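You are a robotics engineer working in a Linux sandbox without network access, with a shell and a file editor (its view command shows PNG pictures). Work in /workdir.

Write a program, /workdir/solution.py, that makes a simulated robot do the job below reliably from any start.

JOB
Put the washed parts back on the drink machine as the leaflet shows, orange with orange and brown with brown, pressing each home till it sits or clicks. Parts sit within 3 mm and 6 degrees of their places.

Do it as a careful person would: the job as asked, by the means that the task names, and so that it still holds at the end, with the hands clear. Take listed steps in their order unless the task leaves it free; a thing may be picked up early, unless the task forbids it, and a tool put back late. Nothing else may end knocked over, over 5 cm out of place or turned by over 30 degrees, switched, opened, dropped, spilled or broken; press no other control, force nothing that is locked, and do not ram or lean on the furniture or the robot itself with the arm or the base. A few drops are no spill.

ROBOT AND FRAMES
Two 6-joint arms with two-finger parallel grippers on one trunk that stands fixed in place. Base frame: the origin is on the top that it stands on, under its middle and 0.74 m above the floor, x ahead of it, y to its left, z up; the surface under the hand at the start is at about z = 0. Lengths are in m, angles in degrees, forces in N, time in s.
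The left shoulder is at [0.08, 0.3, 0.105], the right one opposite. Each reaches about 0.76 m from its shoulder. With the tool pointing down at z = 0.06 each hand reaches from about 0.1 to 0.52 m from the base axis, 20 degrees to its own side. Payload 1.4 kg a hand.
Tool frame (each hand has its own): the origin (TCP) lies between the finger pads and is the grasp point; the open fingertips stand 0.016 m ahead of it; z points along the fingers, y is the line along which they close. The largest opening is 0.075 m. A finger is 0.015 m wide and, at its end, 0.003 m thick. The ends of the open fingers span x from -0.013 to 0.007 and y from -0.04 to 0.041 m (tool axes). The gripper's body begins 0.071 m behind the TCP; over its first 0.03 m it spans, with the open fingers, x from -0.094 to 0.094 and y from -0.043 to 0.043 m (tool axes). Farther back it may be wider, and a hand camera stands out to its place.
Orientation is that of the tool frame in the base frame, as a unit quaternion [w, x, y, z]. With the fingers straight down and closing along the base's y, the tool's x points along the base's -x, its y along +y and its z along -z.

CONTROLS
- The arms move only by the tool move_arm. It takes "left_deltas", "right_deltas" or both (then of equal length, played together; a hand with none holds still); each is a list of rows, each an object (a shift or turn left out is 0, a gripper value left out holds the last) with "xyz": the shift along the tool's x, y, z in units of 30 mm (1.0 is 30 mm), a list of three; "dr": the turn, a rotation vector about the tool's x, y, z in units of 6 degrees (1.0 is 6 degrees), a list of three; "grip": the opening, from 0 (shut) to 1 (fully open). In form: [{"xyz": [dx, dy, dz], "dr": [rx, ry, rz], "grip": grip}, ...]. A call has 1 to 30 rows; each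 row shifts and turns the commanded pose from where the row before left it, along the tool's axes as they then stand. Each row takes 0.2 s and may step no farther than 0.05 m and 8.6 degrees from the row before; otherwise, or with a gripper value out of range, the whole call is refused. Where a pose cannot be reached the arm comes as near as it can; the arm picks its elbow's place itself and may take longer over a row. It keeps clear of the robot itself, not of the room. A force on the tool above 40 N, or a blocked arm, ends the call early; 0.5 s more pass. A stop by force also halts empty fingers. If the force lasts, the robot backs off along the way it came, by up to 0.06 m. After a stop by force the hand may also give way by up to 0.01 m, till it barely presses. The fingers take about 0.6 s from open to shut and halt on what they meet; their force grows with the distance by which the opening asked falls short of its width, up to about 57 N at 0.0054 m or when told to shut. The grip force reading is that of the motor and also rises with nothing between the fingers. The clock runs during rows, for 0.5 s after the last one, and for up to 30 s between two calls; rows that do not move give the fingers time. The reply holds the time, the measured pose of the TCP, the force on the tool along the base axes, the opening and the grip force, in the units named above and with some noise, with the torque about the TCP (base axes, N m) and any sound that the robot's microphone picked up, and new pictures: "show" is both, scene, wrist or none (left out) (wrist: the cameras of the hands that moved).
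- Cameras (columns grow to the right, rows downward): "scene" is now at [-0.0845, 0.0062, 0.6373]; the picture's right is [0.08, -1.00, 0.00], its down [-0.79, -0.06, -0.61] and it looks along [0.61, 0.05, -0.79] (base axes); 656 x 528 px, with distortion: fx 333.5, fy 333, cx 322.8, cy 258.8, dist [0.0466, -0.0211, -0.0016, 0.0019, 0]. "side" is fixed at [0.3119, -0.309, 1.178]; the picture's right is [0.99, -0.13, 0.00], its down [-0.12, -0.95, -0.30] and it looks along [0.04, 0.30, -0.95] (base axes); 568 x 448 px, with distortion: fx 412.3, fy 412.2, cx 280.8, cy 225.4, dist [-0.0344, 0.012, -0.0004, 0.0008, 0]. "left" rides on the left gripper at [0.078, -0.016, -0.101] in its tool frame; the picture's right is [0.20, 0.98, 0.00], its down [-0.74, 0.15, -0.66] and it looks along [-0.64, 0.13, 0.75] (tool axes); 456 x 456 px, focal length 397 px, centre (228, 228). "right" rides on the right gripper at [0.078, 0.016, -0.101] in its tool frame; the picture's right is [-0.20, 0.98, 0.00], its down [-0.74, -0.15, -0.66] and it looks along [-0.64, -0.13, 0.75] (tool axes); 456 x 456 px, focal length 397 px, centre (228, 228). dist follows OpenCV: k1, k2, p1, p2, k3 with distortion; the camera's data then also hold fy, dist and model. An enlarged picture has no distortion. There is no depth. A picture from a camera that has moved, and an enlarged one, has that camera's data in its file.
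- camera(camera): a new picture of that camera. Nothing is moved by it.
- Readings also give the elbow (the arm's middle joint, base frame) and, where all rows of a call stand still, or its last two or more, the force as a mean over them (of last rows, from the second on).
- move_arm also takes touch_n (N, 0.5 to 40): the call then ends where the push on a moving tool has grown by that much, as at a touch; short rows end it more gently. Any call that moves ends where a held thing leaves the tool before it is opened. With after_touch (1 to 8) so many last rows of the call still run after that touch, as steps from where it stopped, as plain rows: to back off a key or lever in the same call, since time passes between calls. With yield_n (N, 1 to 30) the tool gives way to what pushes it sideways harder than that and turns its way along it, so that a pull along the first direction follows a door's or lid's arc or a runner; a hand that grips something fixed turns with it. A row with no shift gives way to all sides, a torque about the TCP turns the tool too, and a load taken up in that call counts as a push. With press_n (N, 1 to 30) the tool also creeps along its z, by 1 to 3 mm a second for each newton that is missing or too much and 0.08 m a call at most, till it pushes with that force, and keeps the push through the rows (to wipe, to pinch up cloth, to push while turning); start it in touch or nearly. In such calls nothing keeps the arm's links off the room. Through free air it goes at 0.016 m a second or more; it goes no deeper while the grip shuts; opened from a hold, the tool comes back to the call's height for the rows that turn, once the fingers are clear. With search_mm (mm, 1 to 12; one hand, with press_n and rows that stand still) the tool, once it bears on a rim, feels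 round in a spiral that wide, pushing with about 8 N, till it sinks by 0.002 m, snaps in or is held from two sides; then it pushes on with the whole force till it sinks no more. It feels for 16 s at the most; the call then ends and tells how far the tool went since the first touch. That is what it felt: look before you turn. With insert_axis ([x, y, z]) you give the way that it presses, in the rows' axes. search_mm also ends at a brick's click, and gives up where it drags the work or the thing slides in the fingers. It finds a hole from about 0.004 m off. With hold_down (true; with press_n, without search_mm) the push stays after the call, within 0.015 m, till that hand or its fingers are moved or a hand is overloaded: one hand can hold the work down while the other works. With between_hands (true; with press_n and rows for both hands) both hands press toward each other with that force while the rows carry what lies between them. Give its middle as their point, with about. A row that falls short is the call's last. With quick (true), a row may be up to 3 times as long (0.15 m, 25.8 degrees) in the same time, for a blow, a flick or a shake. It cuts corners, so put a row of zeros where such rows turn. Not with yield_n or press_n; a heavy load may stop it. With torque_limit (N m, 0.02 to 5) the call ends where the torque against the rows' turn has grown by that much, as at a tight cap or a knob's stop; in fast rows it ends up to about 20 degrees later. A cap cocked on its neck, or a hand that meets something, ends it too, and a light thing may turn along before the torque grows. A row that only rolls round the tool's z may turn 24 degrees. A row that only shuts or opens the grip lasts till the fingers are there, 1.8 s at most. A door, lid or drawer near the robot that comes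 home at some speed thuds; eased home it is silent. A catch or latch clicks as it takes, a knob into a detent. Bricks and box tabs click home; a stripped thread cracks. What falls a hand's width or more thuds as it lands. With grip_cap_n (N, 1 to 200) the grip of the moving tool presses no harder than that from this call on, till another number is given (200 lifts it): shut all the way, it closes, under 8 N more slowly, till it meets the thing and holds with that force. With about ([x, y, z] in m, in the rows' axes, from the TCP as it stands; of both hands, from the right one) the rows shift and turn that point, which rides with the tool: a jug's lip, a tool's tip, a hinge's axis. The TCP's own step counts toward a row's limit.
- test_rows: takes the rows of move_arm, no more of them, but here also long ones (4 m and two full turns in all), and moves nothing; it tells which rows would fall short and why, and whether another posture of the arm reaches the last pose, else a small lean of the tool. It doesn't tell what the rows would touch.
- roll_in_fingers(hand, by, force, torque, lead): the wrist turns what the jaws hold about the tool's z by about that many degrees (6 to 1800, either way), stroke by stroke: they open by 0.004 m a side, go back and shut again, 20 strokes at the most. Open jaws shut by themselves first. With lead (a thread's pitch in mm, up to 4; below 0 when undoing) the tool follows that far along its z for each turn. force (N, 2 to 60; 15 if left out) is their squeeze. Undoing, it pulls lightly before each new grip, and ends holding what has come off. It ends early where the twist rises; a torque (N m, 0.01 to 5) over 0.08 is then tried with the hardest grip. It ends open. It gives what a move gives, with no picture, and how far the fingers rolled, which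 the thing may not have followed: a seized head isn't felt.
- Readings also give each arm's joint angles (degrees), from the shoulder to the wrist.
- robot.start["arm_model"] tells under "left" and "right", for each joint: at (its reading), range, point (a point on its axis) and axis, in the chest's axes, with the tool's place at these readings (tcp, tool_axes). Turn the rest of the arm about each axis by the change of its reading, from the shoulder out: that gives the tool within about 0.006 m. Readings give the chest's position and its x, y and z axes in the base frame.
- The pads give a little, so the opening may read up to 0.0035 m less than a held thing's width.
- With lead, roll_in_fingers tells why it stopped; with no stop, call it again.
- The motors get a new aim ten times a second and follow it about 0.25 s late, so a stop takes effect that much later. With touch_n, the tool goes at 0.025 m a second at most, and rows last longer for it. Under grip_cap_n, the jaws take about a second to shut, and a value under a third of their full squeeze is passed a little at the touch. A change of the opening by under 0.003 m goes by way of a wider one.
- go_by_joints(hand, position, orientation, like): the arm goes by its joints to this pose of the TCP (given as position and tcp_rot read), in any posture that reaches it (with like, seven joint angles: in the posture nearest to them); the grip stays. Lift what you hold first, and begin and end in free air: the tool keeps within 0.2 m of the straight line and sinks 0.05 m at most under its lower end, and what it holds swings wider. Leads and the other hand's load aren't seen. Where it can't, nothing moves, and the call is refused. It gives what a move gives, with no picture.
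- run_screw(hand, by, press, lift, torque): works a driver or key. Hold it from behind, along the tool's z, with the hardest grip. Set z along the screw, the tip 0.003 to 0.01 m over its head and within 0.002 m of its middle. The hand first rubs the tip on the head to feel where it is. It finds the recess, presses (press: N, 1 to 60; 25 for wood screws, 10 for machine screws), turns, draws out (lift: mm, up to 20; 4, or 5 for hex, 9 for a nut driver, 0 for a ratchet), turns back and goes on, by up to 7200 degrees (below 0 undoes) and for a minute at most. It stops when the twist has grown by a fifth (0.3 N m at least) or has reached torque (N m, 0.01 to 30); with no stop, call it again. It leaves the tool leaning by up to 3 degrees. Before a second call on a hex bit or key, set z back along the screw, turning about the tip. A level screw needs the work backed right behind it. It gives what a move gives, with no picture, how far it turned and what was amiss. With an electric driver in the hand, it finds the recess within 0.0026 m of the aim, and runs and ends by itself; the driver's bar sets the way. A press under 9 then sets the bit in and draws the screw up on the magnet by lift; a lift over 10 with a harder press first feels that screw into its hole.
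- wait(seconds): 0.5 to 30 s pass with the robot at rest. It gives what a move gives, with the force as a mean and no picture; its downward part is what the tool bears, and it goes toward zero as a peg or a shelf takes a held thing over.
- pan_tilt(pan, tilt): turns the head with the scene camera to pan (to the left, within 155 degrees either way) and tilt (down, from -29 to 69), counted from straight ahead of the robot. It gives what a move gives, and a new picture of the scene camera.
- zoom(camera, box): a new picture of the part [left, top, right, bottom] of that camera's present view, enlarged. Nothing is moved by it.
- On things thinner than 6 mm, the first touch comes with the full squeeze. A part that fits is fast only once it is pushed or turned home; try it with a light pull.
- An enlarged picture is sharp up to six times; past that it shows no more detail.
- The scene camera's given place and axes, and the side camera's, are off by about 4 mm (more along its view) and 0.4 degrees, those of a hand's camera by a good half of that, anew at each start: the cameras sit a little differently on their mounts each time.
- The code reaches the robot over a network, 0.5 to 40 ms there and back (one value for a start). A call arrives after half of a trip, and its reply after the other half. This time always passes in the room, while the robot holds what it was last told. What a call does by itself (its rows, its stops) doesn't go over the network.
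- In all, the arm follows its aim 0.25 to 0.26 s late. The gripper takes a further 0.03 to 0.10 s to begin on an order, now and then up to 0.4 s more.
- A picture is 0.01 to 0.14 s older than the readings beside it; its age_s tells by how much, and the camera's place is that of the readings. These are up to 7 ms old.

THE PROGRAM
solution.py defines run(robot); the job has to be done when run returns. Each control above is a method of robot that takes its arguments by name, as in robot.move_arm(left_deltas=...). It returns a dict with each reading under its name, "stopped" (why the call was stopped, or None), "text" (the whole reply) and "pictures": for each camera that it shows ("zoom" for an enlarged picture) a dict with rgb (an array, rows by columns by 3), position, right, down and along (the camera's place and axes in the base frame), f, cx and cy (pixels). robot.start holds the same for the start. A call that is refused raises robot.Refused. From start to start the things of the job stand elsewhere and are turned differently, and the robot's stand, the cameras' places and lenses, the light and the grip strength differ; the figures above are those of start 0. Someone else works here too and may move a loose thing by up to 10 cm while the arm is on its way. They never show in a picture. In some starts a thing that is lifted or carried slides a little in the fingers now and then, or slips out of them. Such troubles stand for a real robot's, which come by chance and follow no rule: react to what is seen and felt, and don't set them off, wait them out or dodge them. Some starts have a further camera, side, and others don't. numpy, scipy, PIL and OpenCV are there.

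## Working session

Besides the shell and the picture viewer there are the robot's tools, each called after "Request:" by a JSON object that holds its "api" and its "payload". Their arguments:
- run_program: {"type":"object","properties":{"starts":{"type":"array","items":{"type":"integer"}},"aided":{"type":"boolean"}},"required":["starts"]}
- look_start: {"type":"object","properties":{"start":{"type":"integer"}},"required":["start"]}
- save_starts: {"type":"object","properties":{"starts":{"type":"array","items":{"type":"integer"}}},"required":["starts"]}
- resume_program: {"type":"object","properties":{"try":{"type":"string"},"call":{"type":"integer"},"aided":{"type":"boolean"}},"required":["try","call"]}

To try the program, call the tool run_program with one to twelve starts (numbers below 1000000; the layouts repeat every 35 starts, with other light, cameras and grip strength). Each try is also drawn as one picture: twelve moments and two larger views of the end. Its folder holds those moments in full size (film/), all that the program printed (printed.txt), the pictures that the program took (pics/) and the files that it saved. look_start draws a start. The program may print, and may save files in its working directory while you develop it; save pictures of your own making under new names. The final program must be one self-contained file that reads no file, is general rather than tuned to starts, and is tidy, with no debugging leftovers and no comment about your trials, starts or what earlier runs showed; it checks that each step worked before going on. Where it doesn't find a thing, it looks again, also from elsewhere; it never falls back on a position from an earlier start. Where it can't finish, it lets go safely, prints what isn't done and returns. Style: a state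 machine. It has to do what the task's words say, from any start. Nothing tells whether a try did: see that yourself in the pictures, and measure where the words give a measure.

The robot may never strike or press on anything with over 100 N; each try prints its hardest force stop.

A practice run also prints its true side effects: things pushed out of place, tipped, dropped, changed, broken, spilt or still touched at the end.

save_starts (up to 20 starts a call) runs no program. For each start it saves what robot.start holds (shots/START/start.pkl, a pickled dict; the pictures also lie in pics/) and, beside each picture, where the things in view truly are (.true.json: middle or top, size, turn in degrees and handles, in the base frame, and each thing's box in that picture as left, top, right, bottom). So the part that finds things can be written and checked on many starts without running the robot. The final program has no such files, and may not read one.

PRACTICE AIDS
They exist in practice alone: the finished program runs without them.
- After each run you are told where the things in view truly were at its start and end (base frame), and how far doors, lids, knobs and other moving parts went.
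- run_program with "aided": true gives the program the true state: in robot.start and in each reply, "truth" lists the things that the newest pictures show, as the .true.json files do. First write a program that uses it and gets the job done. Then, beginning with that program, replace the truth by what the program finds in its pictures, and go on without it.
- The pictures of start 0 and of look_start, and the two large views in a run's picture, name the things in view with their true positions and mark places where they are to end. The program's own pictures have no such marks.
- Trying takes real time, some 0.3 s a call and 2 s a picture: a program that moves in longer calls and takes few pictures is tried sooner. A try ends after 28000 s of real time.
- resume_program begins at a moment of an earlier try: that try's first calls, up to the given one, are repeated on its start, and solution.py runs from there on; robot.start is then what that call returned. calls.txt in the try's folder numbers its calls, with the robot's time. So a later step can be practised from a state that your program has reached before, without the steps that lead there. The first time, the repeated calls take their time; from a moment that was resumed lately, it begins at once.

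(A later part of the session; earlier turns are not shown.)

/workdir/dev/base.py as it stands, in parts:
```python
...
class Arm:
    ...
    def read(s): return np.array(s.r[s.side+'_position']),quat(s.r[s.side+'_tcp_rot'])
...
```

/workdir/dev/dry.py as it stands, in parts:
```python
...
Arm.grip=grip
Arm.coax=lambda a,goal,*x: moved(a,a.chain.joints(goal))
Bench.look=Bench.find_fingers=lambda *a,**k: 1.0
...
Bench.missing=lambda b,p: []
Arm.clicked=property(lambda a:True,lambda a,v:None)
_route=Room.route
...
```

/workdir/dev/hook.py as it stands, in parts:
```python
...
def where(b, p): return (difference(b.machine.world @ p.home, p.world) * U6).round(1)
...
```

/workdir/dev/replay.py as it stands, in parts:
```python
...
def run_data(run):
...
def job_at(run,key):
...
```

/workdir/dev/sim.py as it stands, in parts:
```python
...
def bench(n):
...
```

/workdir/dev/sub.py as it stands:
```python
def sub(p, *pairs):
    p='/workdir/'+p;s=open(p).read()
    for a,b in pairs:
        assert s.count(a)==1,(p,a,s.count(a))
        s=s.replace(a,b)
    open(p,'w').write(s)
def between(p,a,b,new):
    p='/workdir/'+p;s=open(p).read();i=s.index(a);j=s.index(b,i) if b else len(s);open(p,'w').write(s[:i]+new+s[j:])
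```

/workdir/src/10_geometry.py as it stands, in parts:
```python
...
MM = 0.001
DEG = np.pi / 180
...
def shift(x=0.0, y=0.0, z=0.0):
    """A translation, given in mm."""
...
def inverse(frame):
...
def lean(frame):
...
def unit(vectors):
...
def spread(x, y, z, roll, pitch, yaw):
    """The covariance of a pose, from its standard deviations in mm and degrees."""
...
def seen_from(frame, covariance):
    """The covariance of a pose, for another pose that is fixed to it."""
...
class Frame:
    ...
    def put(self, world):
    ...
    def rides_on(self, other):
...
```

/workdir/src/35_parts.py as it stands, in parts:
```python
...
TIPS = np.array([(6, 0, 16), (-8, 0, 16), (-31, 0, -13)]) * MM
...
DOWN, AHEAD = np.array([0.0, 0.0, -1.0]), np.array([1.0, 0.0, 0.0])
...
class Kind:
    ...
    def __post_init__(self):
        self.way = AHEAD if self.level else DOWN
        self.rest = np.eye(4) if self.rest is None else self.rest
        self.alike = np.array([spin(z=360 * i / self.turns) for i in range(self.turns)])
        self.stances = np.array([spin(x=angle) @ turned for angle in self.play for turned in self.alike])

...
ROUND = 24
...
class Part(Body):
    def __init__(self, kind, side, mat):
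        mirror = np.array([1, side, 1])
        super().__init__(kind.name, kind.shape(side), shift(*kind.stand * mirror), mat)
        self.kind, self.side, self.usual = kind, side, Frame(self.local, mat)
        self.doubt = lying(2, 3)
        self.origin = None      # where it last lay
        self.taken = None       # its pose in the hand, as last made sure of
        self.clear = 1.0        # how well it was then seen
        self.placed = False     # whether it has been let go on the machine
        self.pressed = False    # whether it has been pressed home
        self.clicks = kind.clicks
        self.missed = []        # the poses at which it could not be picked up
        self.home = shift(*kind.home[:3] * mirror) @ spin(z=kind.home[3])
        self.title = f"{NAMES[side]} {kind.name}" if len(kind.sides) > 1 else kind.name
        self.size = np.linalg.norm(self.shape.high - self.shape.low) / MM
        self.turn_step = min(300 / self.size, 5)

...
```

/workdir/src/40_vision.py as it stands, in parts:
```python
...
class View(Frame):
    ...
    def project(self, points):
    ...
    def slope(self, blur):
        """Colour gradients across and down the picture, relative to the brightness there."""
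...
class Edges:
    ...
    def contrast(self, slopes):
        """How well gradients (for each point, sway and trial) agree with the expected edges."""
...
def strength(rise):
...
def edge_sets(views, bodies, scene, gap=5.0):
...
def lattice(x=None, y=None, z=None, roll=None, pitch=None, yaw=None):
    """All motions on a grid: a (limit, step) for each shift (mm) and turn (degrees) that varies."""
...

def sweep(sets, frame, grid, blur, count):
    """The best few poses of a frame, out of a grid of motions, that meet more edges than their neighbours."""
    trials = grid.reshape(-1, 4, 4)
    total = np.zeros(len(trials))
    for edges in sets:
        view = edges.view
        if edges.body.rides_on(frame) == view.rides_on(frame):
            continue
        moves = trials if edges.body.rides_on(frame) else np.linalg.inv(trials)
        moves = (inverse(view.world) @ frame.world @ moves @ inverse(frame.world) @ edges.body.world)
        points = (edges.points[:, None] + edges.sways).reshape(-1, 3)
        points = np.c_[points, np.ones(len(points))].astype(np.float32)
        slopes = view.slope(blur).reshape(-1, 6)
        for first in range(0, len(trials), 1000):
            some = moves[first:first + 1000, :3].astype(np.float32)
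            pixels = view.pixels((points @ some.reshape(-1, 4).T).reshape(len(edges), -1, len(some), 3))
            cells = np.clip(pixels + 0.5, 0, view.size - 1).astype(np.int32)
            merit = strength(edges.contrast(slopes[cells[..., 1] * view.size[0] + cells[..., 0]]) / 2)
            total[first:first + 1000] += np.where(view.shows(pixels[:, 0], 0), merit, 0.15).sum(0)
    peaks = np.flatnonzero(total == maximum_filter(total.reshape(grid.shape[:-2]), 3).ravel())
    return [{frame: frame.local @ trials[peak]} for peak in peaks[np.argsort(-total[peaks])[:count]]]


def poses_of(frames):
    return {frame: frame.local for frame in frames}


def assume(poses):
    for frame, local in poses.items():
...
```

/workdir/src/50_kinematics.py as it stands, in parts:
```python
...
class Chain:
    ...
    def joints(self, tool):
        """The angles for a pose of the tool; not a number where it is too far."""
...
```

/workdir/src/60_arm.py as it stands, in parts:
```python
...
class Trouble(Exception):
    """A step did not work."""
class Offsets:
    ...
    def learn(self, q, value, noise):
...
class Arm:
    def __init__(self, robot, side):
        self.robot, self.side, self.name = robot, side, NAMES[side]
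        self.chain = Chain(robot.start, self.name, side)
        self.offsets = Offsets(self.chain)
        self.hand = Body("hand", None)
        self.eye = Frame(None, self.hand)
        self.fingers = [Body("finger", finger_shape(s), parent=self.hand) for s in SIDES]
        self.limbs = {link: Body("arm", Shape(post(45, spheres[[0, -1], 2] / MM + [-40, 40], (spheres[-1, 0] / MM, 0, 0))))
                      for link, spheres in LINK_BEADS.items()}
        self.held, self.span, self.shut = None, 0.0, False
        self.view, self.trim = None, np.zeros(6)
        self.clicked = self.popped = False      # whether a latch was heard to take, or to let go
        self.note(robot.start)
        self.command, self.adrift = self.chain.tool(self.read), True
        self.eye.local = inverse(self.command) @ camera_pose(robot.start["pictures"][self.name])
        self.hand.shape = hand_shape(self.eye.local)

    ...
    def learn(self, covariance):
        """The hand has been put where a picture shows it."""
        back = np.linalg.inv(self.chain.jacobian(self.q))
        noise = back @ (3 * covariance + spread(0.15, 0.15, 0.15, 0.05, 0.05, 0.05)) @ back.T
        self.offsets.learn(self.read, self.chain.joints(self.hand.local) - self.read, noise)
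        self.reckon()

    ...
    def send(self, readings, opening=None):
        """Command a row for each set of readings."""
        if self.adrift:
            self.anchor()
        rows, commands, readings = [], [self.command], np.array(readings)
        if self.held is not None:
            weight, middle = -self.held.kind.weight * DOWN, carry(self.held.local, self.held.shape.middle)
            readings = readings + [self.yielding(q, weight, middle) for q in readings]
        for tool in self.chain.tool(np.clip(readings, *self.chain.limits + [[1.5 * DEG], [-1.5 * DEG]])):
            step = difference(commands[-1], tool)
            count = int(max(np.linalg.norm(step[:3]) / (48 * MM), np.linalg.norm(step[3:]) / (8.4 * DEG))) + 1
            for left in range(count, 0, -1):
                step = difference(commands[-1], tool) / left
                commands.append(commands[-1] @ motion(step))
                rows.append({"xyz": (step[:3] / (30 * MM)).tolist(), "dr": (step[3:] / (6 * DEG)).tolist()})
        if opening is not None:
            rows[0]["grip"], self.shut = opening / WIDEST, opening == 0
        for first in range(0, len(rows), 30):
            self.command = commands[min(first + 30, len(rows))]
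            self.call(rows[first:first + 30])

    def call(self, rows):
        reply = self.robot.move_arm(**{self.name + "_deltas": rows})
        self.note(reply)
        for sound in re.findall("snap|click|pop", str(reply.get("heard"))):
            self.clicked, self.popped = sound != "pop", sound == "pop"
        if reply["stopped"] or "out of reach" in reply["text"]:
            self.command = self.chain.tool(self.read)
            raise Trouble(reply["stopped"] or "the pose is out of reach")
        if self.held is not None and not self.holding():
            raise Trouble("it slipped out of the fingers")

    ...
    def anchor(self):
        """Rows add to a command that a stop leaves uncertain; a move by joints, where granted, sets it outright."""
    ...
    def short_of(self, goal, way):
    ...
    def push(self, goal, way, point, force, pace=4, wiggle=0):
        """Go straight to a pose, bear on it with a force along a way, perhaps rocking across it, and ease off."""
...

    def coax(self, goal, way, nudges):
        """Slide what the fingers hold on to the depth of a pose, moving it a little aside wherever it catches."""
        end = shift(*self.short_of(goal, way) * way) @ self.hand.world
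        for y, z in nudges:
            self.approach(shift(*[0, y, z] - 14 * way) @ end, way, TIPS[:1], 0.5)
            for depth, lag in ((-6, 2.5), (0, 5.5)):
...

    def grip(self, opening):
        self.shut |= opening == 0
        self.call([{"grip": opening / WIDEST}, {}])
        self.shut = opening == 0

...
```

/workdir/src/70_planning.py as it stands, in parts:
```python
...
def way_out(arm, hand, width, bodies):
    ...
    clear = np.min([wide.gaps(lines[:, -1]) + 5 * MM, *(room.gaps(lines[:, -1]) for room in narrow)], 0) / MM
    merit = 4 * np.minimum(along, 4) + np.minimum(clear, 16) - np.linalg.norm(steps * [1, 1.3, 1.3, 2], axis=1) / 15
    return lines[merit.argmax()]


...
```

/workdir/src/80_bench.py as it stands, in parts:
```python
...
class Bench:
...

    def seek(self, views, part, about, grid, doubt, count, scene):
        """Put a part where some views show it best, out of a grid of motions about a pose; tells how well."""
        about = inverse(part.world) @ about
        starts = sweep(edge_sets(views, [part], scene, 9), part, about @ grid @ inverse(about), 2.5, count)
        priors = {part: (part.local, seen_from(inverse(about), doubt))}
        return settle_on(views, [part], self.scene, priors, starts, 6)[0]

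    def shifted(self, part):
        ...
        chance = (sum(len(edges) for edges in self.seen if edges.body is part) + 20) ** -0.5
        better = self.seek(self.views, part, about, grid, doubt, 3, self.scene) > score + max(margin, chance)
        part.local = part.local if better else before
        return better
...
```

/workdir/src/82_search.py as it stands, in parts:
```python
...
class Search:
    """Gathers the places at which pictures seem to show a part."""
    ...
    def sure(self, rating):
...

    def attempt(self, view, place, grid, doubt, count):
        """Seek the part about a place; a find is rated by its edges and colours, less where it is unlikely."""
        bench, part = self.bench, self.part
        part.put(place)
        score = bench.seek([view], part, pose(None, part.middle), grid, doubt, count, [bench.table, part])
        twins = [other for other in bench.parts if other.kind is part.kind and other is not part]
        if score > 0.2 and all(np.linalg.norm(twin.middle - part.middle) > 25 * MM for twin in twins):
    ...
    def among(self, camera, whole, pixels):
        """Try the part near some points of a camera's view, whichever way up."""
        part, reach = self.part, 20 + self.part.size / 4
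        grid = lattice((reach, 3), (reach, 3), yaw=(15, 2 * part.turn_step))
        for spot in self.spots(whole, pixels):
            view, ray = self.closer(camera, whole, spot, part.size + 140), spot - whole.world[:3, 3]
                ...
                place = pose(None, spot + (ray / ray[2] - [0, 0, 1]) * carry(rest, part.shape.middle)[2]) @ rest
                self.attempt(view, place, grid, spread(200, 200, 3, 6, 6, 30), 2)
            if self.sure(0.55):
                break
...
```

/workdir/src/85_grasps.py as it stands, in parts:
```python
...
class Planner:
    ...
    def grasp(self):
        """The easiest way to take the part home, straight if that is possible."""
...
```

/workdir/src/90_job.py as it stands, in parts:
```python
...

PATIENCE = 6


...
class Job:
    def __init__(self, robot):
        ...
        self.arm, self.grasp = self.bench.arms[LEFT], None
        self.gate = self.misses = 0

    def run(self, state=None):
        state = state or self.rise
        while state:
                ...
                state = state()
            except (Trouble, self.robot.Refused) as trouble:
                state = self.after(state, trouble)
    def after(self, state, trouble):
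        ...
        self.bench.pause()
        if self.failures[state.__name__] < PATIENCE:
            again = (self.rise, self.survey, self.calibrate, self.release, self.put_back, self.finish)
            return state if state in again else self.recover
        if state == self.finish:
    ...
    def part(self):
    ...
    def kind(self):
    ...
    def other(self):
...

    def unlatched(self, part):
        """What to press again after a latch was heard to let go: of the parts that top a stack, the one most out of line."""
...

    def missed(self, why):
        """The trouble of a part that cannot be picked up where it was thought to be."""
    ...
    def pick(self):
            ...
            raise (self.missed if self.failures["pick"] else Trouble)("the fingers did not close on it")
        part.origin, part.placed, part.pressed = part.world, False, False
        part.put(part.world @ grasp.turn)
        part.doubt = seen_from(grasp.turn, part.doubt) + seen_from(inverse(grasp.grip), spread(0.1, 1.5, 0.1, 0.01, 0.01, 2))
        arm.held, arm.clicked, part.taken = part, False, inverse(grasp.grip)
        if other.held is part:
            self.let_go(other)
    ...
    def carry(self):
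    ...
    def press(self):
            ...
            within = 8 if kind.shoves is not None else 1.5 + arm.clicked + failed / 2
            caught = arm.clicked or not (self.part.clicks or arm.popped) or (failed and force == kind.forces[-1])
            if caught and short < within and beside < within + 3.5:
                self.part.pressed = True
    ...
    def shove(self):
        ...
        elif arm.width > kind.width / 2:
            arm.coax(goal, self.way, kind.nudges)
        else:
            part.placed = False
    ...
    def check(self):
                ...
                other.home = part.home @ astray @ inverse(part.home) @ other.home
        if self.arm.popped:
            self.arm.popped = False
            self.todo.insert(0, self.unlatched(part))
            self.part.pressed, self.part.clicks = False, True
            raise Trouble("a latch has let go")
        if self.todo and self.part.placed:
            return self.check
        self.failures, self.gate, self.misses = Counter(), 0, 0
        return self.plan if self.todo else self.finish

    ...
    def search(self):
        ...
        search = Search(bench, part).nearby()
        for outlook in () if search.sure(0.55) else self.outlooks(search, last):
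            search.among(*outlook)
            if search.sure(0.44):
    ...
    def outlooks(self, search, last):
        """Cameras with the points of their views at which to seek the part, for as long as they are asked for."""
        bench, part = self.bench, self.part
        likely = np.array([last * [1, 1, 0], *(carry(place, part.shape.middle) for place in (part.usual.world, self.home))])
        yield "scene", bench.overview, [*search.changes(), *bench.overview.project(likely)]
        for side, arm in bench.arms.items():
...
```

```bash
cd /workdir && cp -r src old/src_ctx13a && cat > /tmp/ed.py <<'E'
exec(open('/workdir/dev/sub.py').read())
sub('src/60_arm.py',
 ("""        self.clicked = self.popped = False      # whether a latch was heard to take, or to let go
""","""        self.clicked = False    # whether a latch was heard to take
        self.clicks = 0         # how many were heard to take, less those heard to let go
"""),
 ("""        self.offsets.learn(self.read, self.chain.joints(self.hand.local) - self.read, noise)
""","""        q = self.chain.joints(self.hand.local)
        if np.isfinite(q).all():
            self.offsets.learn(self.read, q - self.read, noise)
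"""),
 ("""        if self.adrift:
            self.anchor()
""","""        if np.isnan(readings).any():
            raise Trouble("the pose is out of reach")
        if self.adrift:
            self.anchor()
"""),
 ("""            self.clicked, self.popped = sound != "pop", sound == "pop"
""","""            self.clicked |= sound != "pop"
            self.clicks += -1 if sound == "pop" else 1
"""),
 ("""    def coax(self, goal, way, nudges):
        \"\"\"Slide what the fingers hold on to the depth of a pose, moving it a little aside wherever it catches.\"\"\"
        end = shift(*self.short_of(goal, way) * way) @ self.hand.world
""","""    def coax(self, goal, way, nudges, force):
        \"\"\"Slide what the fingers hold to the depth of a pose, a little aside wherever it catches, and bear on it.\"\"\"
        end = stage = shift(*self.short_of(goal, way) * way) @ self.hand.world
"""),
 ("""            else:
                return

    def grip""","""            else:
                break
        self.push(stage, way, TIPS[0], force)

    def grip"""))
sub('src/70_planning.py',
 ("""    merit = 4 * np.minimum(along, 4) + np.minimum(clear, 16) - np.linalg.norm(steps * [1, 1.3, 1.3, 2], axis=1) / 15
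    return lines[merit.argmax()]
""","""    stretched = np.maximum(45 - lines[:, -1, 2] / DEG, 0)
    cost = np.linalg.norm(steps * [1, 1.3, 1.3, 2], axis=1) / 15 + stretched / 2
    return lines[(4 * np.minimum(along, 4) + np.minimum(clear, 16) - cost).argmax()]
"""))
sub('src/35_parts.py',
 ("""        self.way = AHEAD if self.level else DOWN
""","""        self.way = AHEAD if self.level else DOWN
        self.firm = max(self.forces) >= 20      # whether pressing it also presses home what is under it
"""),
 ("""        self.clicks = kind.clicks
""","""        self.clicks = int(kind.clicks)      # of the latches that have to take as it is pressed
"""))
sub('src/80_bench.py',
 ("""    def seek(self, views, part, about, grid, doubt, count, scene):
""","""    def seek(self, views, part, about, grid, doubt, count, scene, coarse=1):
"""),
 ("""        starts = sweep(edge_sets(views, [part], scene, 9), part, about @ grid @ inverse(about), 2.5, count)
""","""        starts = sweep(edge_sets(views, [part], scene, 9 * coarse), part, about @ grid @ inverse(about), 2.5 * coarse, count)
"""),
 ("""        better = self.seek(self.views, part, about, grid, doubt, 3, self.scene) > score + max(margin, chance)
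""","""        freedom = np.mean(np.array(part.kind.slack) > 1) if part.placed else 1
        better = self.seek(self.views, part, about, grid, doubt, 3, self.scene) > score + freedom * max(margin, chance)
"""))
sub('src/82_search.py',
 ("""    def attempt(self, view, place, grid, doubt, count):
""","""    def attempt(self, view, place, grid, doubt, count, coarse=1):
"""),
 ("""doubt, count, [bench.table, part])
""","""doubt, count, [bench.table, part], coarse)
"""),
 ("""        part, reach = self.part, 20 + self.part.size / 4
        grid = lattice((reach, 3), (reach, 3), yaw=(15, 2 * part.turn_step))
""","""        part, reach, coarse = self.part, 20 + self.part.size / 4, np.clip(self.part.size / 100, 1, 1.7)
        grid = lattice((reach, 3 * coarse), (reach, 3 * coarse), yaw=(15, 2 * part.turn_step * coarse ** 0.5))
"""),
 ("""spread(200, 200, 3, 6, 6, 30), 2)
""","""spread(200, 200, 3, 6, 6, 30), 2, coarse)
"""))
between('src/90_job.py','    def unlatched(self, part):','    def missed(self, why):','''    def caught(self):
        """Whether the part was heard to latch, if it has to, and with it whatever has come loose under it."""
        if self.kind.firm:
            return sum(arm.clicks for arm in self.bench.arms.values()) >= self.part.clicks
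        return self.arm.clicked or not self.kind.clicks

''')
sub('src/90_job.py',
 ("""PATIENCE = 6
""","""PATIENCE = 6        # how often a step may fail with one part
SEARCHES = 4        # how often the whole table is searched for it
"""),
 ("""        self.gate = self.misses = 0

    def run(self, state=None):
""","""        self.gate = self.misses = self.searches = 0

    def run(self, state=None):
"""),
 ("""except (Trouble, self.robot.Refused) as trouble:""","""except (Trouble, self.robot.Refused, ValueError) as trouble:"""),
 ("""        part.origin, part.placed, part.pressed = part.world, False, False
        part.put(part.world @ grasp.turn)
        part.doubt = seen_from(grasp.turn, part.doubt) + seen_from(inverse(grasp.grip), spread(0.1, 1.5, 0.1, 0.01, 0.01, 2))
        arm.held, arm.clicked, part.taken = part, False, inverse(grasp.grip)
""","""        turn = np.eye(4) if part.placed and grasp.spot is None and self.kind.turns == ROUND else grasp.turn
        part.origin, part.placed, part.pressed = part.world, False, False
        arm.held, arm.clicked, part.taken = part, False, inverse(grip) @ turn
        part.put(part.world @ turn)
        part.doubt = seen_from(turn, part.doubt) + seen_from(part.taken, spread(0.1, 1.5, 0.1, 0.01, 0.01, 2))
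"""),
 ("""            caught = arm.clicked or not (self.part.clicks or arm.popped) or (failed and force == kind.forces[-1])
            if caught and short""","""            if (self.caught() or (failed and force == kind.forces[-1])) and short"""),
 ("""            arm.coax(goal, self.way, kind.nudges)
""","""            nudges = np.roll(kind.nudges, -self.failures["check"], 0) if self.off(np.eye(4))[0] > 4.5 else ()
            arm.coax(goal, self.way, nudges, kind.forces[-1])
"""),
 ("""        if self.arm.popped:
            self.arm.popped = False
            self.todo.insert(0, self.unlatched(part))
            self.part.pressed, self.part.clicks = False, True
            raise Trouble("a latch has let go")
        if self.todo and self.part.placed:
            return self.check
        self.failures, self.gate, self.misses = Counter(), 0, 0
""","""        self.pass_on_clicks(part)
        if self.todo and self.part.placed:
            return self.check
        self.failures = Counter()
        self.gate = self.misses = self.searches = 0
"""),
 ("""    def missed(self, why):""","""    def pass_on_clicks(self, part):
        \"\"\"A latch that has let go under a lightly pressed part is left to the next firm press on that side.\"\"\"
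        owed = part.clicks - sum(arm.clicks for arm in self.bench.arms.values())
        following = next((other for other in self.todo if other.side == part.side and other.kind.firm), None)
        if following and owed > 0 and not part.kind.firm:
            following.clicks += owed
        for arm in self.bench.arms.values():
            arm.clicks = 0

    def missed(self, why):"""),
 ("""        for outlook in () if search.sure(0.55) else self.outlooks(search, last):
""","""        for outlook in () if search.sure(0.55) or self.searches >= SEARCHES else self.outlooks(search, last):
"""),
 ("""        bench, part = self.bench, self.part
        likely =""","""        bench, part = self.bench, self.part
        self.searches += 1
        likely ="""))
E
python3 /tmp/ed.py; grep -n "popped" src/*; grep -n "def slope" -A14 src/40_vision.py; sed -i 's/Arm.coax=lambda a,goal,\*x/Arm.coax=lambda a,goal,*x/; s/^Arm.clicked=property(lambda a:True,lambda a,v:None)/Arm.clicked=property(lambda a:True,lambda a,v:None);Job.caught=lambda j:True/' dev/dry.py
cat > /tmp/sr.py <<'E'
import os;os.environ['OMP_NUM_THREADS']='1';os.environ['OPENBLAS_NUM_THREADS']='1'
exec(open('/workdir/dev/replay.py').read())
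cv2.setNumThreads(1);_LOG=open('/dev/null','w')
for st in sys.argv[1:]:
    run=st;d,D=run_data(run);seen=set();keys=[k for k in D['snaps'] if isinstance(k,tuple)]
    for key in [k for k in keys if k[0]=='case']:
        n=key[1];m=pickle.loads(D['snaps'][key])['more'];truth=m['truth']
        if not truth: continue
        tag=(m['subject'],tuple(np.round(np.array(truth[0]['centre'])/.03)))
        if tag in seen: continue
        seen.add(tag);j=job_at(run,key);b=j.bench;p=b.parts[m['subject']];t0=time.time()
        if p.size<105: continue
        b.robot.n=n+1;S=Search(b,p);S.among('scene',b.overview,b.overview.project(np.array(truth[0]['centre'])))
        x=S.best;mid=carry(x.place,p.shape.middle);eye=x.eye if x.eye is not None else mid+1
        off=min(np.linalg.norm(np.cross(mid-t['centre'],unit(mid-eye))) for t in truth)/MM
        print(st,n,p.title,truth[0]['centre'],'tilt',truth[0].get('tilt'),'%s %.2f/%.1f off %3.0f tilt %3.0f'%('T' if off<12 else 'f',x.rating,x.weight,off,lean(x.place)),'%.0fs'%(time.time()-t0),flush=True)
E
(timeout 280 python3 /tmp/sr.py 028_start37 028_start38 028_start40 > /tmp/s1.txt 2>&1 & timeout 280 python3 /tmp/sr.py 028_start39 028_start42 028_start44 > /tmp/s2.txt 2>&1; wait); cat /tmp/s1.txt /tmp/s2.txt; grep -hE "among|nearby" runs/028_start{37,40,44}/log.txt | cut -c1-90
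```

```text
48:    def slope(self, blur):
49-        """Colour gradients across and down the picture, relative to the brightness there."""
50-        if blur not in self.slopes:
51-            smooth = cv2.GaussianBlur(self.rgb, (0, 0), blur)
52-            level = cv2.GaussianBlur(self.rgb.mean(2), (0, 0), 2 * blur + 3)[..., None] + 25
53-            parts = [cv2.Sobel(smooth, cv2.CV_32F, dx, 1 - dx) for dx in (1, 0)]
54-            self.slopes[blur] = np.dstack(parts) * np.float32(np.hypot(blur, 1.0) * 2.5 / 8) / level
55-            if self.free is not None:
56-                self.slopes[blur][self.free < 1.5 + 1.3 * blur] = 0
57-        return self.slopes[blur]
58-
59-    def overlook(self, bodies):
60-        """From now on, take no notice of the edges of some known bodies."""
61-        free = np.ones(self.rgb.shape[:2], np.uint8)
62-        for edges in edge_sets([self], bodies, bodies, 1):
028_start37 104 grille [0.113, 0.112, 0.011] tilt 0 T 0.36/2.5 off   6 tilt  10 3s
028_start37 441 left auger [0.402, 0.232, 0.023] tilt 0 T 0.45/2.1 off   9 tilt   1 2s
028_start38 42 pan [0.128, 0.171, 0.009] tilt 180 T 0.47/4.6 off   5 tilt   3 3s
028_start38 127 pan [0.13, 0.161, 0.009] tilt 180 T 0.51/4.3 off   5 tilt 179 2s
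028_start38 533 left canister [0.39, 0.151, 0.213] tilt 14 f 0.34/1.6 off  25 tilt  95 6s
028_start38 812 right canister [0.399, 0.097, 0.218] tilt 8 T 0.26/1.5 off   4 tilt   3 9s
028_start38 1095 panel [0.436, -0.172, 0.028] tilt 45 f 0.42/2.0 off  15 tilt  82 2s
028_start40 35 pan [0.502, 0.308, 0.017] tilt 0 T 0.61/5.0 off   3 tilt   2 2s
028_start40 103 grille [0.571, -0.256, 0.019] tilt 0 f 0.46/2.8 off  13 tilt   1 2s
028_start40 459 right canister [0.407, -0.039, 0.219] tilt 0 f 0.44/2.6 off  28 tilt  89 4s
028_start40 760 left lid [0.441, 0.355, 0.019] tilt 0 T 0.59/4.2 off   1 tilt   1 2s
028_start39 97 grille [0.591, -0.245, 0.019] tilt 169 T 0.33/2.5 off   7 tilt   1 3s
028_start39 415 left canister [0.4, 0.298, 0.048] tilt 0 T 0.75/7.6 off   2 tilt   0 7s
028_start39 531 left auger [0.136, 0.021, 0.008] tilt 49 T 0.45/2.2 off   5 tilt   4 2s
028_start39 639 right auger [-0.21, -0.053, -0.732] tilt 108 f 0.00/0.0 off 676 tilt   0 0s
028_start39 1376 panel [0.187, 0.023, 0.003] tilt 90 T 0.87/6.3 off   2 tilt  89 3s
028_start42 418 right canister [0.39, -0.098, 0.055] tilt 11 f 0.28/1.0 off  38 tilt  90 8s
028_start42 541 left auger [0.389, 0.189, 0.016] tilt 64 T 0.31/1.0 off   8 tilt   1 2s
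028_start42 610 left auger [0.104, -0.034, 0.008] tilt 98 T 0.41/2.0 off   1 tilt   1 2s
028_start42 699 right auger [0.327, -0.12, 0.008] tilt 7 T 0.36/1.5 off   9 tilt   1 1s
028_start42 1337 panel [0.446, -0.135, 0.036] tilt 4 T 0.67/4.3 off   6 tilt   6 3s
028_start44 115 grille [0.155, 0.089, 0.025] tilt 9 T 0.42/4.1 off   3 tilt   7 3s
028_start44 500 left canister [0.4, 0.298, 0.048] tilt 0 T 0.79/8.4 off   5 tilt   0 8s
028_start44 974 panel [0.371, -0.213, 0.011] tilt 90 T 0.80/5.6 off   4 tilt  90 3s
[106 213s]   nearby grille best 0.73 w 8.81 [115. 110.  10.] up [-0.  0.  1.] 5.5s
[443 979s]   nearby left auger best 0.43 w 1.73 [401. 226.  23.] up [-0.  0.  1.] 3.6s
[452 1091s]   among left auger best 0.52 w 2.57 [411. 229.  15.] up [-0.01  0.    1.  ] 11
[37 72s]   nearby left auger best 0.36 w 1.31 [357. 237.  23.] up [-0.  0.  1.] 2.3s
[38 75s]   nearby pan best 0.62 w 5.57 [504. 307.  17.] up [-0.  0.  1.] 3.4s
[105 203s]   nearby grille best 0.62 w 5.72 [ 569. -258.   18.] up [-0. -0.  1.] 3.6s
[461 1035s]   nearby right canister best 0.00 w 0.00 [ 427. -251.   48.] up [-0.  0.  1.] 
[470 1566s]   among right canister best 0.71 w 6.53 [407. -39. 219.] up [ 0. -0.  1.] 529.
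[762 2437s]   nearby left lid best 0.58 w 3.45 [442. 355.  18.] up [-0.  0.  1.] 2.3s
[117 234s]   nearby grille best 0.53 w 5.26 [164.  92.  10.] up [-0.  0.  1.] 4.0s
[119 255s]   among grille best 0.56 w 5.97 [163.  92.  12.] up [0.11 0.   0.99] 19.6s [[27
[135 290s]   nearby grille best 0.40 w 3.69 [159.  90.  29.] up [0.11 0.   0.99] 9.5s
[137 318s]   among grille best 0.56 w 5.93 [163.  92.  12.] up [0.11 0.   0.99] 25.9s [[27
[502 1172s]   nearby left canister best 0.74 w 7.40 [406. 300.  48.] up [-0.  0.  1.] 3.7s
[738 1711s]   nearby left chute best 0.66 w 3.49 [307. 409.  30.] up [-0.  0.  1.] 2.5s
[976 2439s]   nearby panel best 0.29 w 1.07 [ 287. -101.   35.] up [-0. -0.  1.] 1.8s
[978 2463s]   among panel best 0.85 w 6.00 [ 374. -212.   13.] up [ 0.  1. -0.] 21.5s [[41
```

```bash
cd /workdir && sed -n '/^class View/,/def slope/p' src/40_vision.py; sed 's/^cv2.setNumThreads(1);/np.clip=(lambda f:lambda a,b,c=None,**k:1.0 if isinstance(c,float) and c==1.7 else f(a,b,c,**k))(np.clip);cv2.setNumThreads(1);/; s/if p.size<105: continue/if n not in (104,441,533,103,459,418,115,97,541,699,1095): continue/' /tmp/sr.py > /tmp/sr1.py; (timeout 200 python3 /tmp/sr1.py 028_start37 028_start40 028_start44 028_start39 > /tmp/s1.txt 2>&1 & timeout 200 python3 /tmp/sr1.py 028_start42 028_start38 > /tmp/s2.txt 2>&1; wait); cat /tmp/s1.txt /tmp/s2.txt
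```

```text
class View(Frame):
    """A picture freed of distortion, taken by a camera that rides on a frame."""

    def __init__(self, picture, parent):
        super().__init__(None, parent)
        self.focal = np.array([picture["f"], picture.get("fy", picture["f"])], float)
        self.centre = np.array([picture["cx"], picture["cy"]], float)
        self.rgb = np.asarray(picture["rgb"], np.float32)
        self.size = np.array(self.rgb.shape[1::-1])
        if "dist" in picture:
            lens = np.diag([*self.focal, 1.0])
            lens[:2, 2] = self.centre
            maps = cv2.initUndistortRectifyMap(lens, np.asarray(picture["dist"], float), None, lens,
                                               tuple(map(int, self.size)), cv2.CV_32FC1)
            self.rgb = cv2.remap(self.rgb, *maps, cv2.INTER_LINEAR, borderMode=cv2.BORDER_REPLICATE)
        self.slopes, self.free = {}, None

    def pixels(self, local):
        return local[..., :2] / np.maximum(local[..., 2:], 1e-3) * self.focal + self.centre - 0.5

    def project(self, points):
        return self.pixels(carry(inverse(self.world), points))

    def rays(self, pixels):
        flat = (pixels + 0.5 - self.centre) / self.focal
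        return unit(np.c_[flat, np.ones(len(flat))]) @ self.world[:3, :3].T

    def shows(self, pixels, border=3):
        return ((pixels >= border) & (pixels <= self.size - 1 - border)).all(-1)

    def within(self, bodies):
        """Those of some bodies that may be in the picture."""
        local = carry_each(inverse(self.world) @ np.array([body.world for body in bodies]),
                           np.array([body.shape.bounds for body in bodies]))
        scaled = local[..., :2] * self.focal + local[..., 2:] * self.centre
        beyond = np.dstack([scaled < 0, scaled > local[..., 2:] * self.size]).all(1).any(1)
        return [body for body, out in zip(bodies, beyond) if not out]

    def slope(self, blur):
028_start37 104 grille [0.113, 0.112, 0.011] tilt 0 T 0.74/4.7 off   3 tilt   1 13s
028_start37 441 left auger [0.402, 0.232, 0.023] tilt 0 T 0.53/2.6 off   7 tilt   0 4s
028_start40 103 grille [0.571, -0.256, 0.019] tilt 0 T 0.67/6.5 off   3 tilt   0 11s
028_start40 459 right canister [0.407, -0.039, 0.219] tilt 0 T 0.47/2.6 off   4 tilt  89 21s
028_start44 115 grille [0.155, 0.089, 0.025] tilt 9 T 0.57/6.1 off   3 tilt   6 14s
028_start39 97 grille [0.591, -0.245, 0.019] tilt 169 T 0.35/2.8 off  11 tilt   1 11s
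028_start42 418 right canister [0.39, -0.098, 0.055] tilt 11 T 0.35/1.9 off   4 tilt   3 26s
028_start42 541 left auger [0.389, 0.189, 0.016] tilt 64 f 0.32/0.9 off  22 tilt   1 5s
028_start42 699 right auger [0.327, -0.12, 0.008] tilt 7 T 0.40/1.7 off   4 tilt   1 5s
028_start38 533 left canister [0.39, 0.151, 0.213] tilt 14 f 0.30/1.4 off  28 tilt  94 23s
028_start38 1095 panel [0.436, -0.172, 0.028] tilt 45 f 0.39/1.7 off  58 tilt   3 13s
```

```bash
cd /workdir && cp old/src_ctx13a/82_search.py src/82_search.py && cat > /tmp/ed2.py <<'E'
exec(open('/workdir/dev/sub.py').read())
sub('src/80_bench.py',
 ("""count, scene, coarse=1):""","""count, scene):"""),
 ("""scene, 9 * coarse), part, about @ grid @ inverse(about), 2.5 * coarse, count)""","""scene, 9), part, about @ grid @ inverse(about), 2.5, count)"""))
between('src/40_vision.py','def sweep(sets, frame, grid, blur, count):','def poses_of(frames):','''def sweep(sets, frame, grid, blur, count):
    """The best few poses of a frame, out of a grid of motions, that meet more edges than their neighbours."""
    trials = grid.reshape(-1, 4, 4)
    undone, total = np.linalg.inv(trials), np.zeros(len(trials))
    for edges in sets:
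        view, (width, height) = edges.view, map(int, edges.view.size)
        if edges.body.rides_on(frame) == view.rides_on(frame):
            continue
        lens = np.c_[np.eye(3, 2) * view.focal, [*view.centre, 1], np.zeros(3)]
        moves = trials if edges.body.rides_on(frame) else undone
        moves = lens @ inverse(view.world) @ frame.world @ moves @ (inverse(frame.world) @ edges.body.world)
        moves = np.ascontiguousarray(moves.transpose(1, 2, 0), np.float32)
        points = (edges.points[:, None] + edges.sways).reshape(-1, 3)
        points = np.c_[points, np.ones(len(points))].astype(np.float32)
        slopes, batch = view.slope(blur).reshape(-1, 6), 60000 // len(points) + 1
        for first in range(0, len(trials), batch):
            u, v, depth = (points @ moves[..., first:first + batch]).reshape(3, *edges.sways.shape[:2], -1)
            depth = np.maximum(depth, 1e-3)
            u, v = u / depth, v / depth
            cells = v.clip(0, height - 1).astype(np.int32) * width + u.clip(0, width - 1).astype(np.int32)
            merit = strength(edges.contrast(slopes.take(cells, 0)) / 2)
            shown = (abs(u[:, 0] - width / 2) <= (width - 1) / 2) & (abs(v[:, 0] - height / 2) <= (height - 1) / 2)
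            total[first:first + batch] += np.where(shown, merit, 0.15).sum(0)
    peaks = np.flatnonzero(total == maximum_filter(total.reshape(grid.shape[:-2]), 3).ravel())
    return [{frame: frame.local @ trials[peak]} for peak in peaks[np.argsort(-total[peaks])[:count]]]


''')
E
python3 /tmp/ed2.py; grep -n "coarse" src/*; grep -c "popped\|unlatched" src/*; sed 's/if p.size<105: continue/if n not in (104,441,533,103,459,418,115,97,541,699,1095): continue/' /tmp/sr.py > /tmp/sr1.py; (timeout 200 python3 /tmp/sr1.py 028_start37 028_start40 028_start44 028_start39 > /tmp/s1.txt 2>&1 & timeout 200 python3 /tmp/sr1.py 028_start42 028_start38 > /tmp/s2.txt 2>&1; wait); cat /tmp/s1.txt /tmp/s2.txt
```

```text
src/40_vision.py:285:    """A coarse picture of some bodies: their colours, and where they are."""
src/10_geometry.py:0
src/20_solids.py:0
src/30_shapes.py:0
src/35_parts.py:0
src/40_vision.py:0
src/50_kinematics.py:0
src/60_arm.py:0
src/70_planning.py:0
src/80_bench.py:0
src/82_search.py:0
src/85_grasps.py:0
src/90_job.py:0
028_start37 104 grille [0.113, 0.112, 0.011] tilt 0 T 0.74/4.7 off   3 tilt   1 4s
028_start37 441 left auger [0.402, 0.232, 0.023] tilt 0 T 0.53/2.6 off   7 tilt   0 2s
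028_start40 103 grille [0.571, -0.256, 0.019] tilt 0 T 0.67/6.5 off   3 tilt   0 3s
028_start40 459 right canister [0.407, -0.039, 0.219] tilt 0 T 0.47/2.6 off   4 tilt  89 8s
028_start44 115 grille [0.155, 0.089, 0.025] tilt 9 T 0.57/6.1 off   3 tilt   6 5s
028_start39 97 grille [0.591, -0.245, 0.019] tilt 169 T 0.35/2.8 off  11 tilt   1 4s
028_start42 418 right canister [0.39, -0.098, 0.055] tilt 11 T 0.35/1.9 off   4 tilt   3 10s
028_start42 541 left auger [0.389, 0.189, 0.016] tilt 64 f 0.32/0.9 off  22 tilt   1 2s
028_start42 699 right auger [0.327, -0.12, 0.008] tilt 7 T 0.40/1.7 off   4 tilt   1 2s
028_start38 533 left canister [0.39, 0.151, 0.213] tilt 14 f 0.30/1.4 off  28 tilt  94 8s
028_start38 1095 panel [0.436, -0.172, 0.028] tilt 45 f 0.39/1.7 off  58 tilt   3 5s
```

```bash
cd /workdir && (timeout 150 python3 dev/dry.py 1 > /tmp/dry1.txt 2>&1 & timeout 150 python3 /tmp/b44.py 2>&1 | grep 028; wait); cat /tmp/dry1.txt; python3 build.py final && head -32 solution.py && python3 - <<'E'
import ast,re
s=open('/workdir/solution.py').read();t=ast.parse(s)
names=[n.name for n in ast.walk(t) if isinstance(n,(ast.FunctionDef,ast.ClassDef))]+[a.asname or a.name for n in ast.walk(t) if isinstance(n,(ast.Import,ast.ImportFrom)) for a in n.names]+[x.id for n in t.body if isinstance(n,ast.Assign) for y in n.targets for x in ast.walk(y) if isinstance(x,ast.Name)]
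print('unused',[n for n in set(names) if len(re.findall(r'\b'+n+r'\b',s))<2 and not n.startswith('__')])
print([l.strip()[:100] for l in s.split('\n') if re.search(r'open\(|truth|print\(|pickle|\brun \d|start \d',l)])
print(max(map(len,s.split('\n'))))
E
```

```text
028_start44 721 [-7.8  0.9 -0.5  0.   0.2 -0.2] 0.6225160643722704 [23, 41, 6]
028_start44 692 [-2.4  1.2 -0.4  0.   0.2 -0.2] 0.6484802462541672 [19, 27, 6]
028_start40 651 [ 0.2 -0.9 -0.4 -0.   0.1 -0.5] 0.7202801970118282 [24, 25, 6]
1 59s travel 440s ['pan:carry:5s', 'stage:grille', 'grille:set_down:4s', 'grille:carry:3s', 'panel:carry:2s']
2478 lines
import re
from collections import Counter
from contextlib import suppress
from dataclasses import dataclass, replace
from itertools import product

import cv2
import numpy as np
from scipy.linalg import block_diag
from scipy.ndimage import maximum_filter
from scipy.sparse.csgraph import dijkstra
from scipy.spatial import ConvexHull
from scipy.spatial.transform import Rotation

MM = 0.001
DEG = np.pi / 180


# --------------------------------------------------------------------------
# Rigid motions
# --------------------------------------------------------------------------

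def turn(vector):
    """Rotation matrix of a rotation vector."""
    return cv2.Rodrigues(np.asarray(vector, float).reshape(3, 1))[0]


def turn_vector(matrix):
    return Rotation.from_matrix(matrix).as_rotvec()


def pose(matrix=None, position=(0, 0, 0)):
unused []
['print(f"Not done: drawing the hands clear ({trouble}).")', 'print(f"Not done: laying down what is held ({trouble}).")', 'print(f"Not done: {self.part.title} ({trouble})", *(part.title for part in self.todo[1:]), sep=", ")']
130
```

```bash
cd /workdir && cat > /tmp/ed3.py <<'E'
exec(open('/workdir/dev/sub.py').read())
s=open('/workdir/src/10_geometry.py').read()
open('/workdir/src/10_geometry.py','w').write('''"""Puts the washed parts back on the drink machine, in the order of its leaflet.

The machine, the parts and the hands are found by fitting the edges of their known shapes to the
cameras' pictures. Each part is picked up, lined up while the other hand's camera watches, pressed
home and looked at again; a step that does not work leads to a new look and another try.
"""

'''+s.lstrip('\n'))
sub('src/90_job.py',("""        if self.failures[state.__name__] < PATIENCE:
""","""        if self.failures[state.__name__] < PATIENCE:
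            print(f"Trying again, {self.part.title if self.todo else 'at the end'}: {trouble}.")
"""))
E
python3 /tmp/ed3.py && python3 build.py final && cp -r src old/src_ctx13b && cp solution.py old/solution_13b.py && python3 -c "
import solution"
```

```text
2486 lines
```

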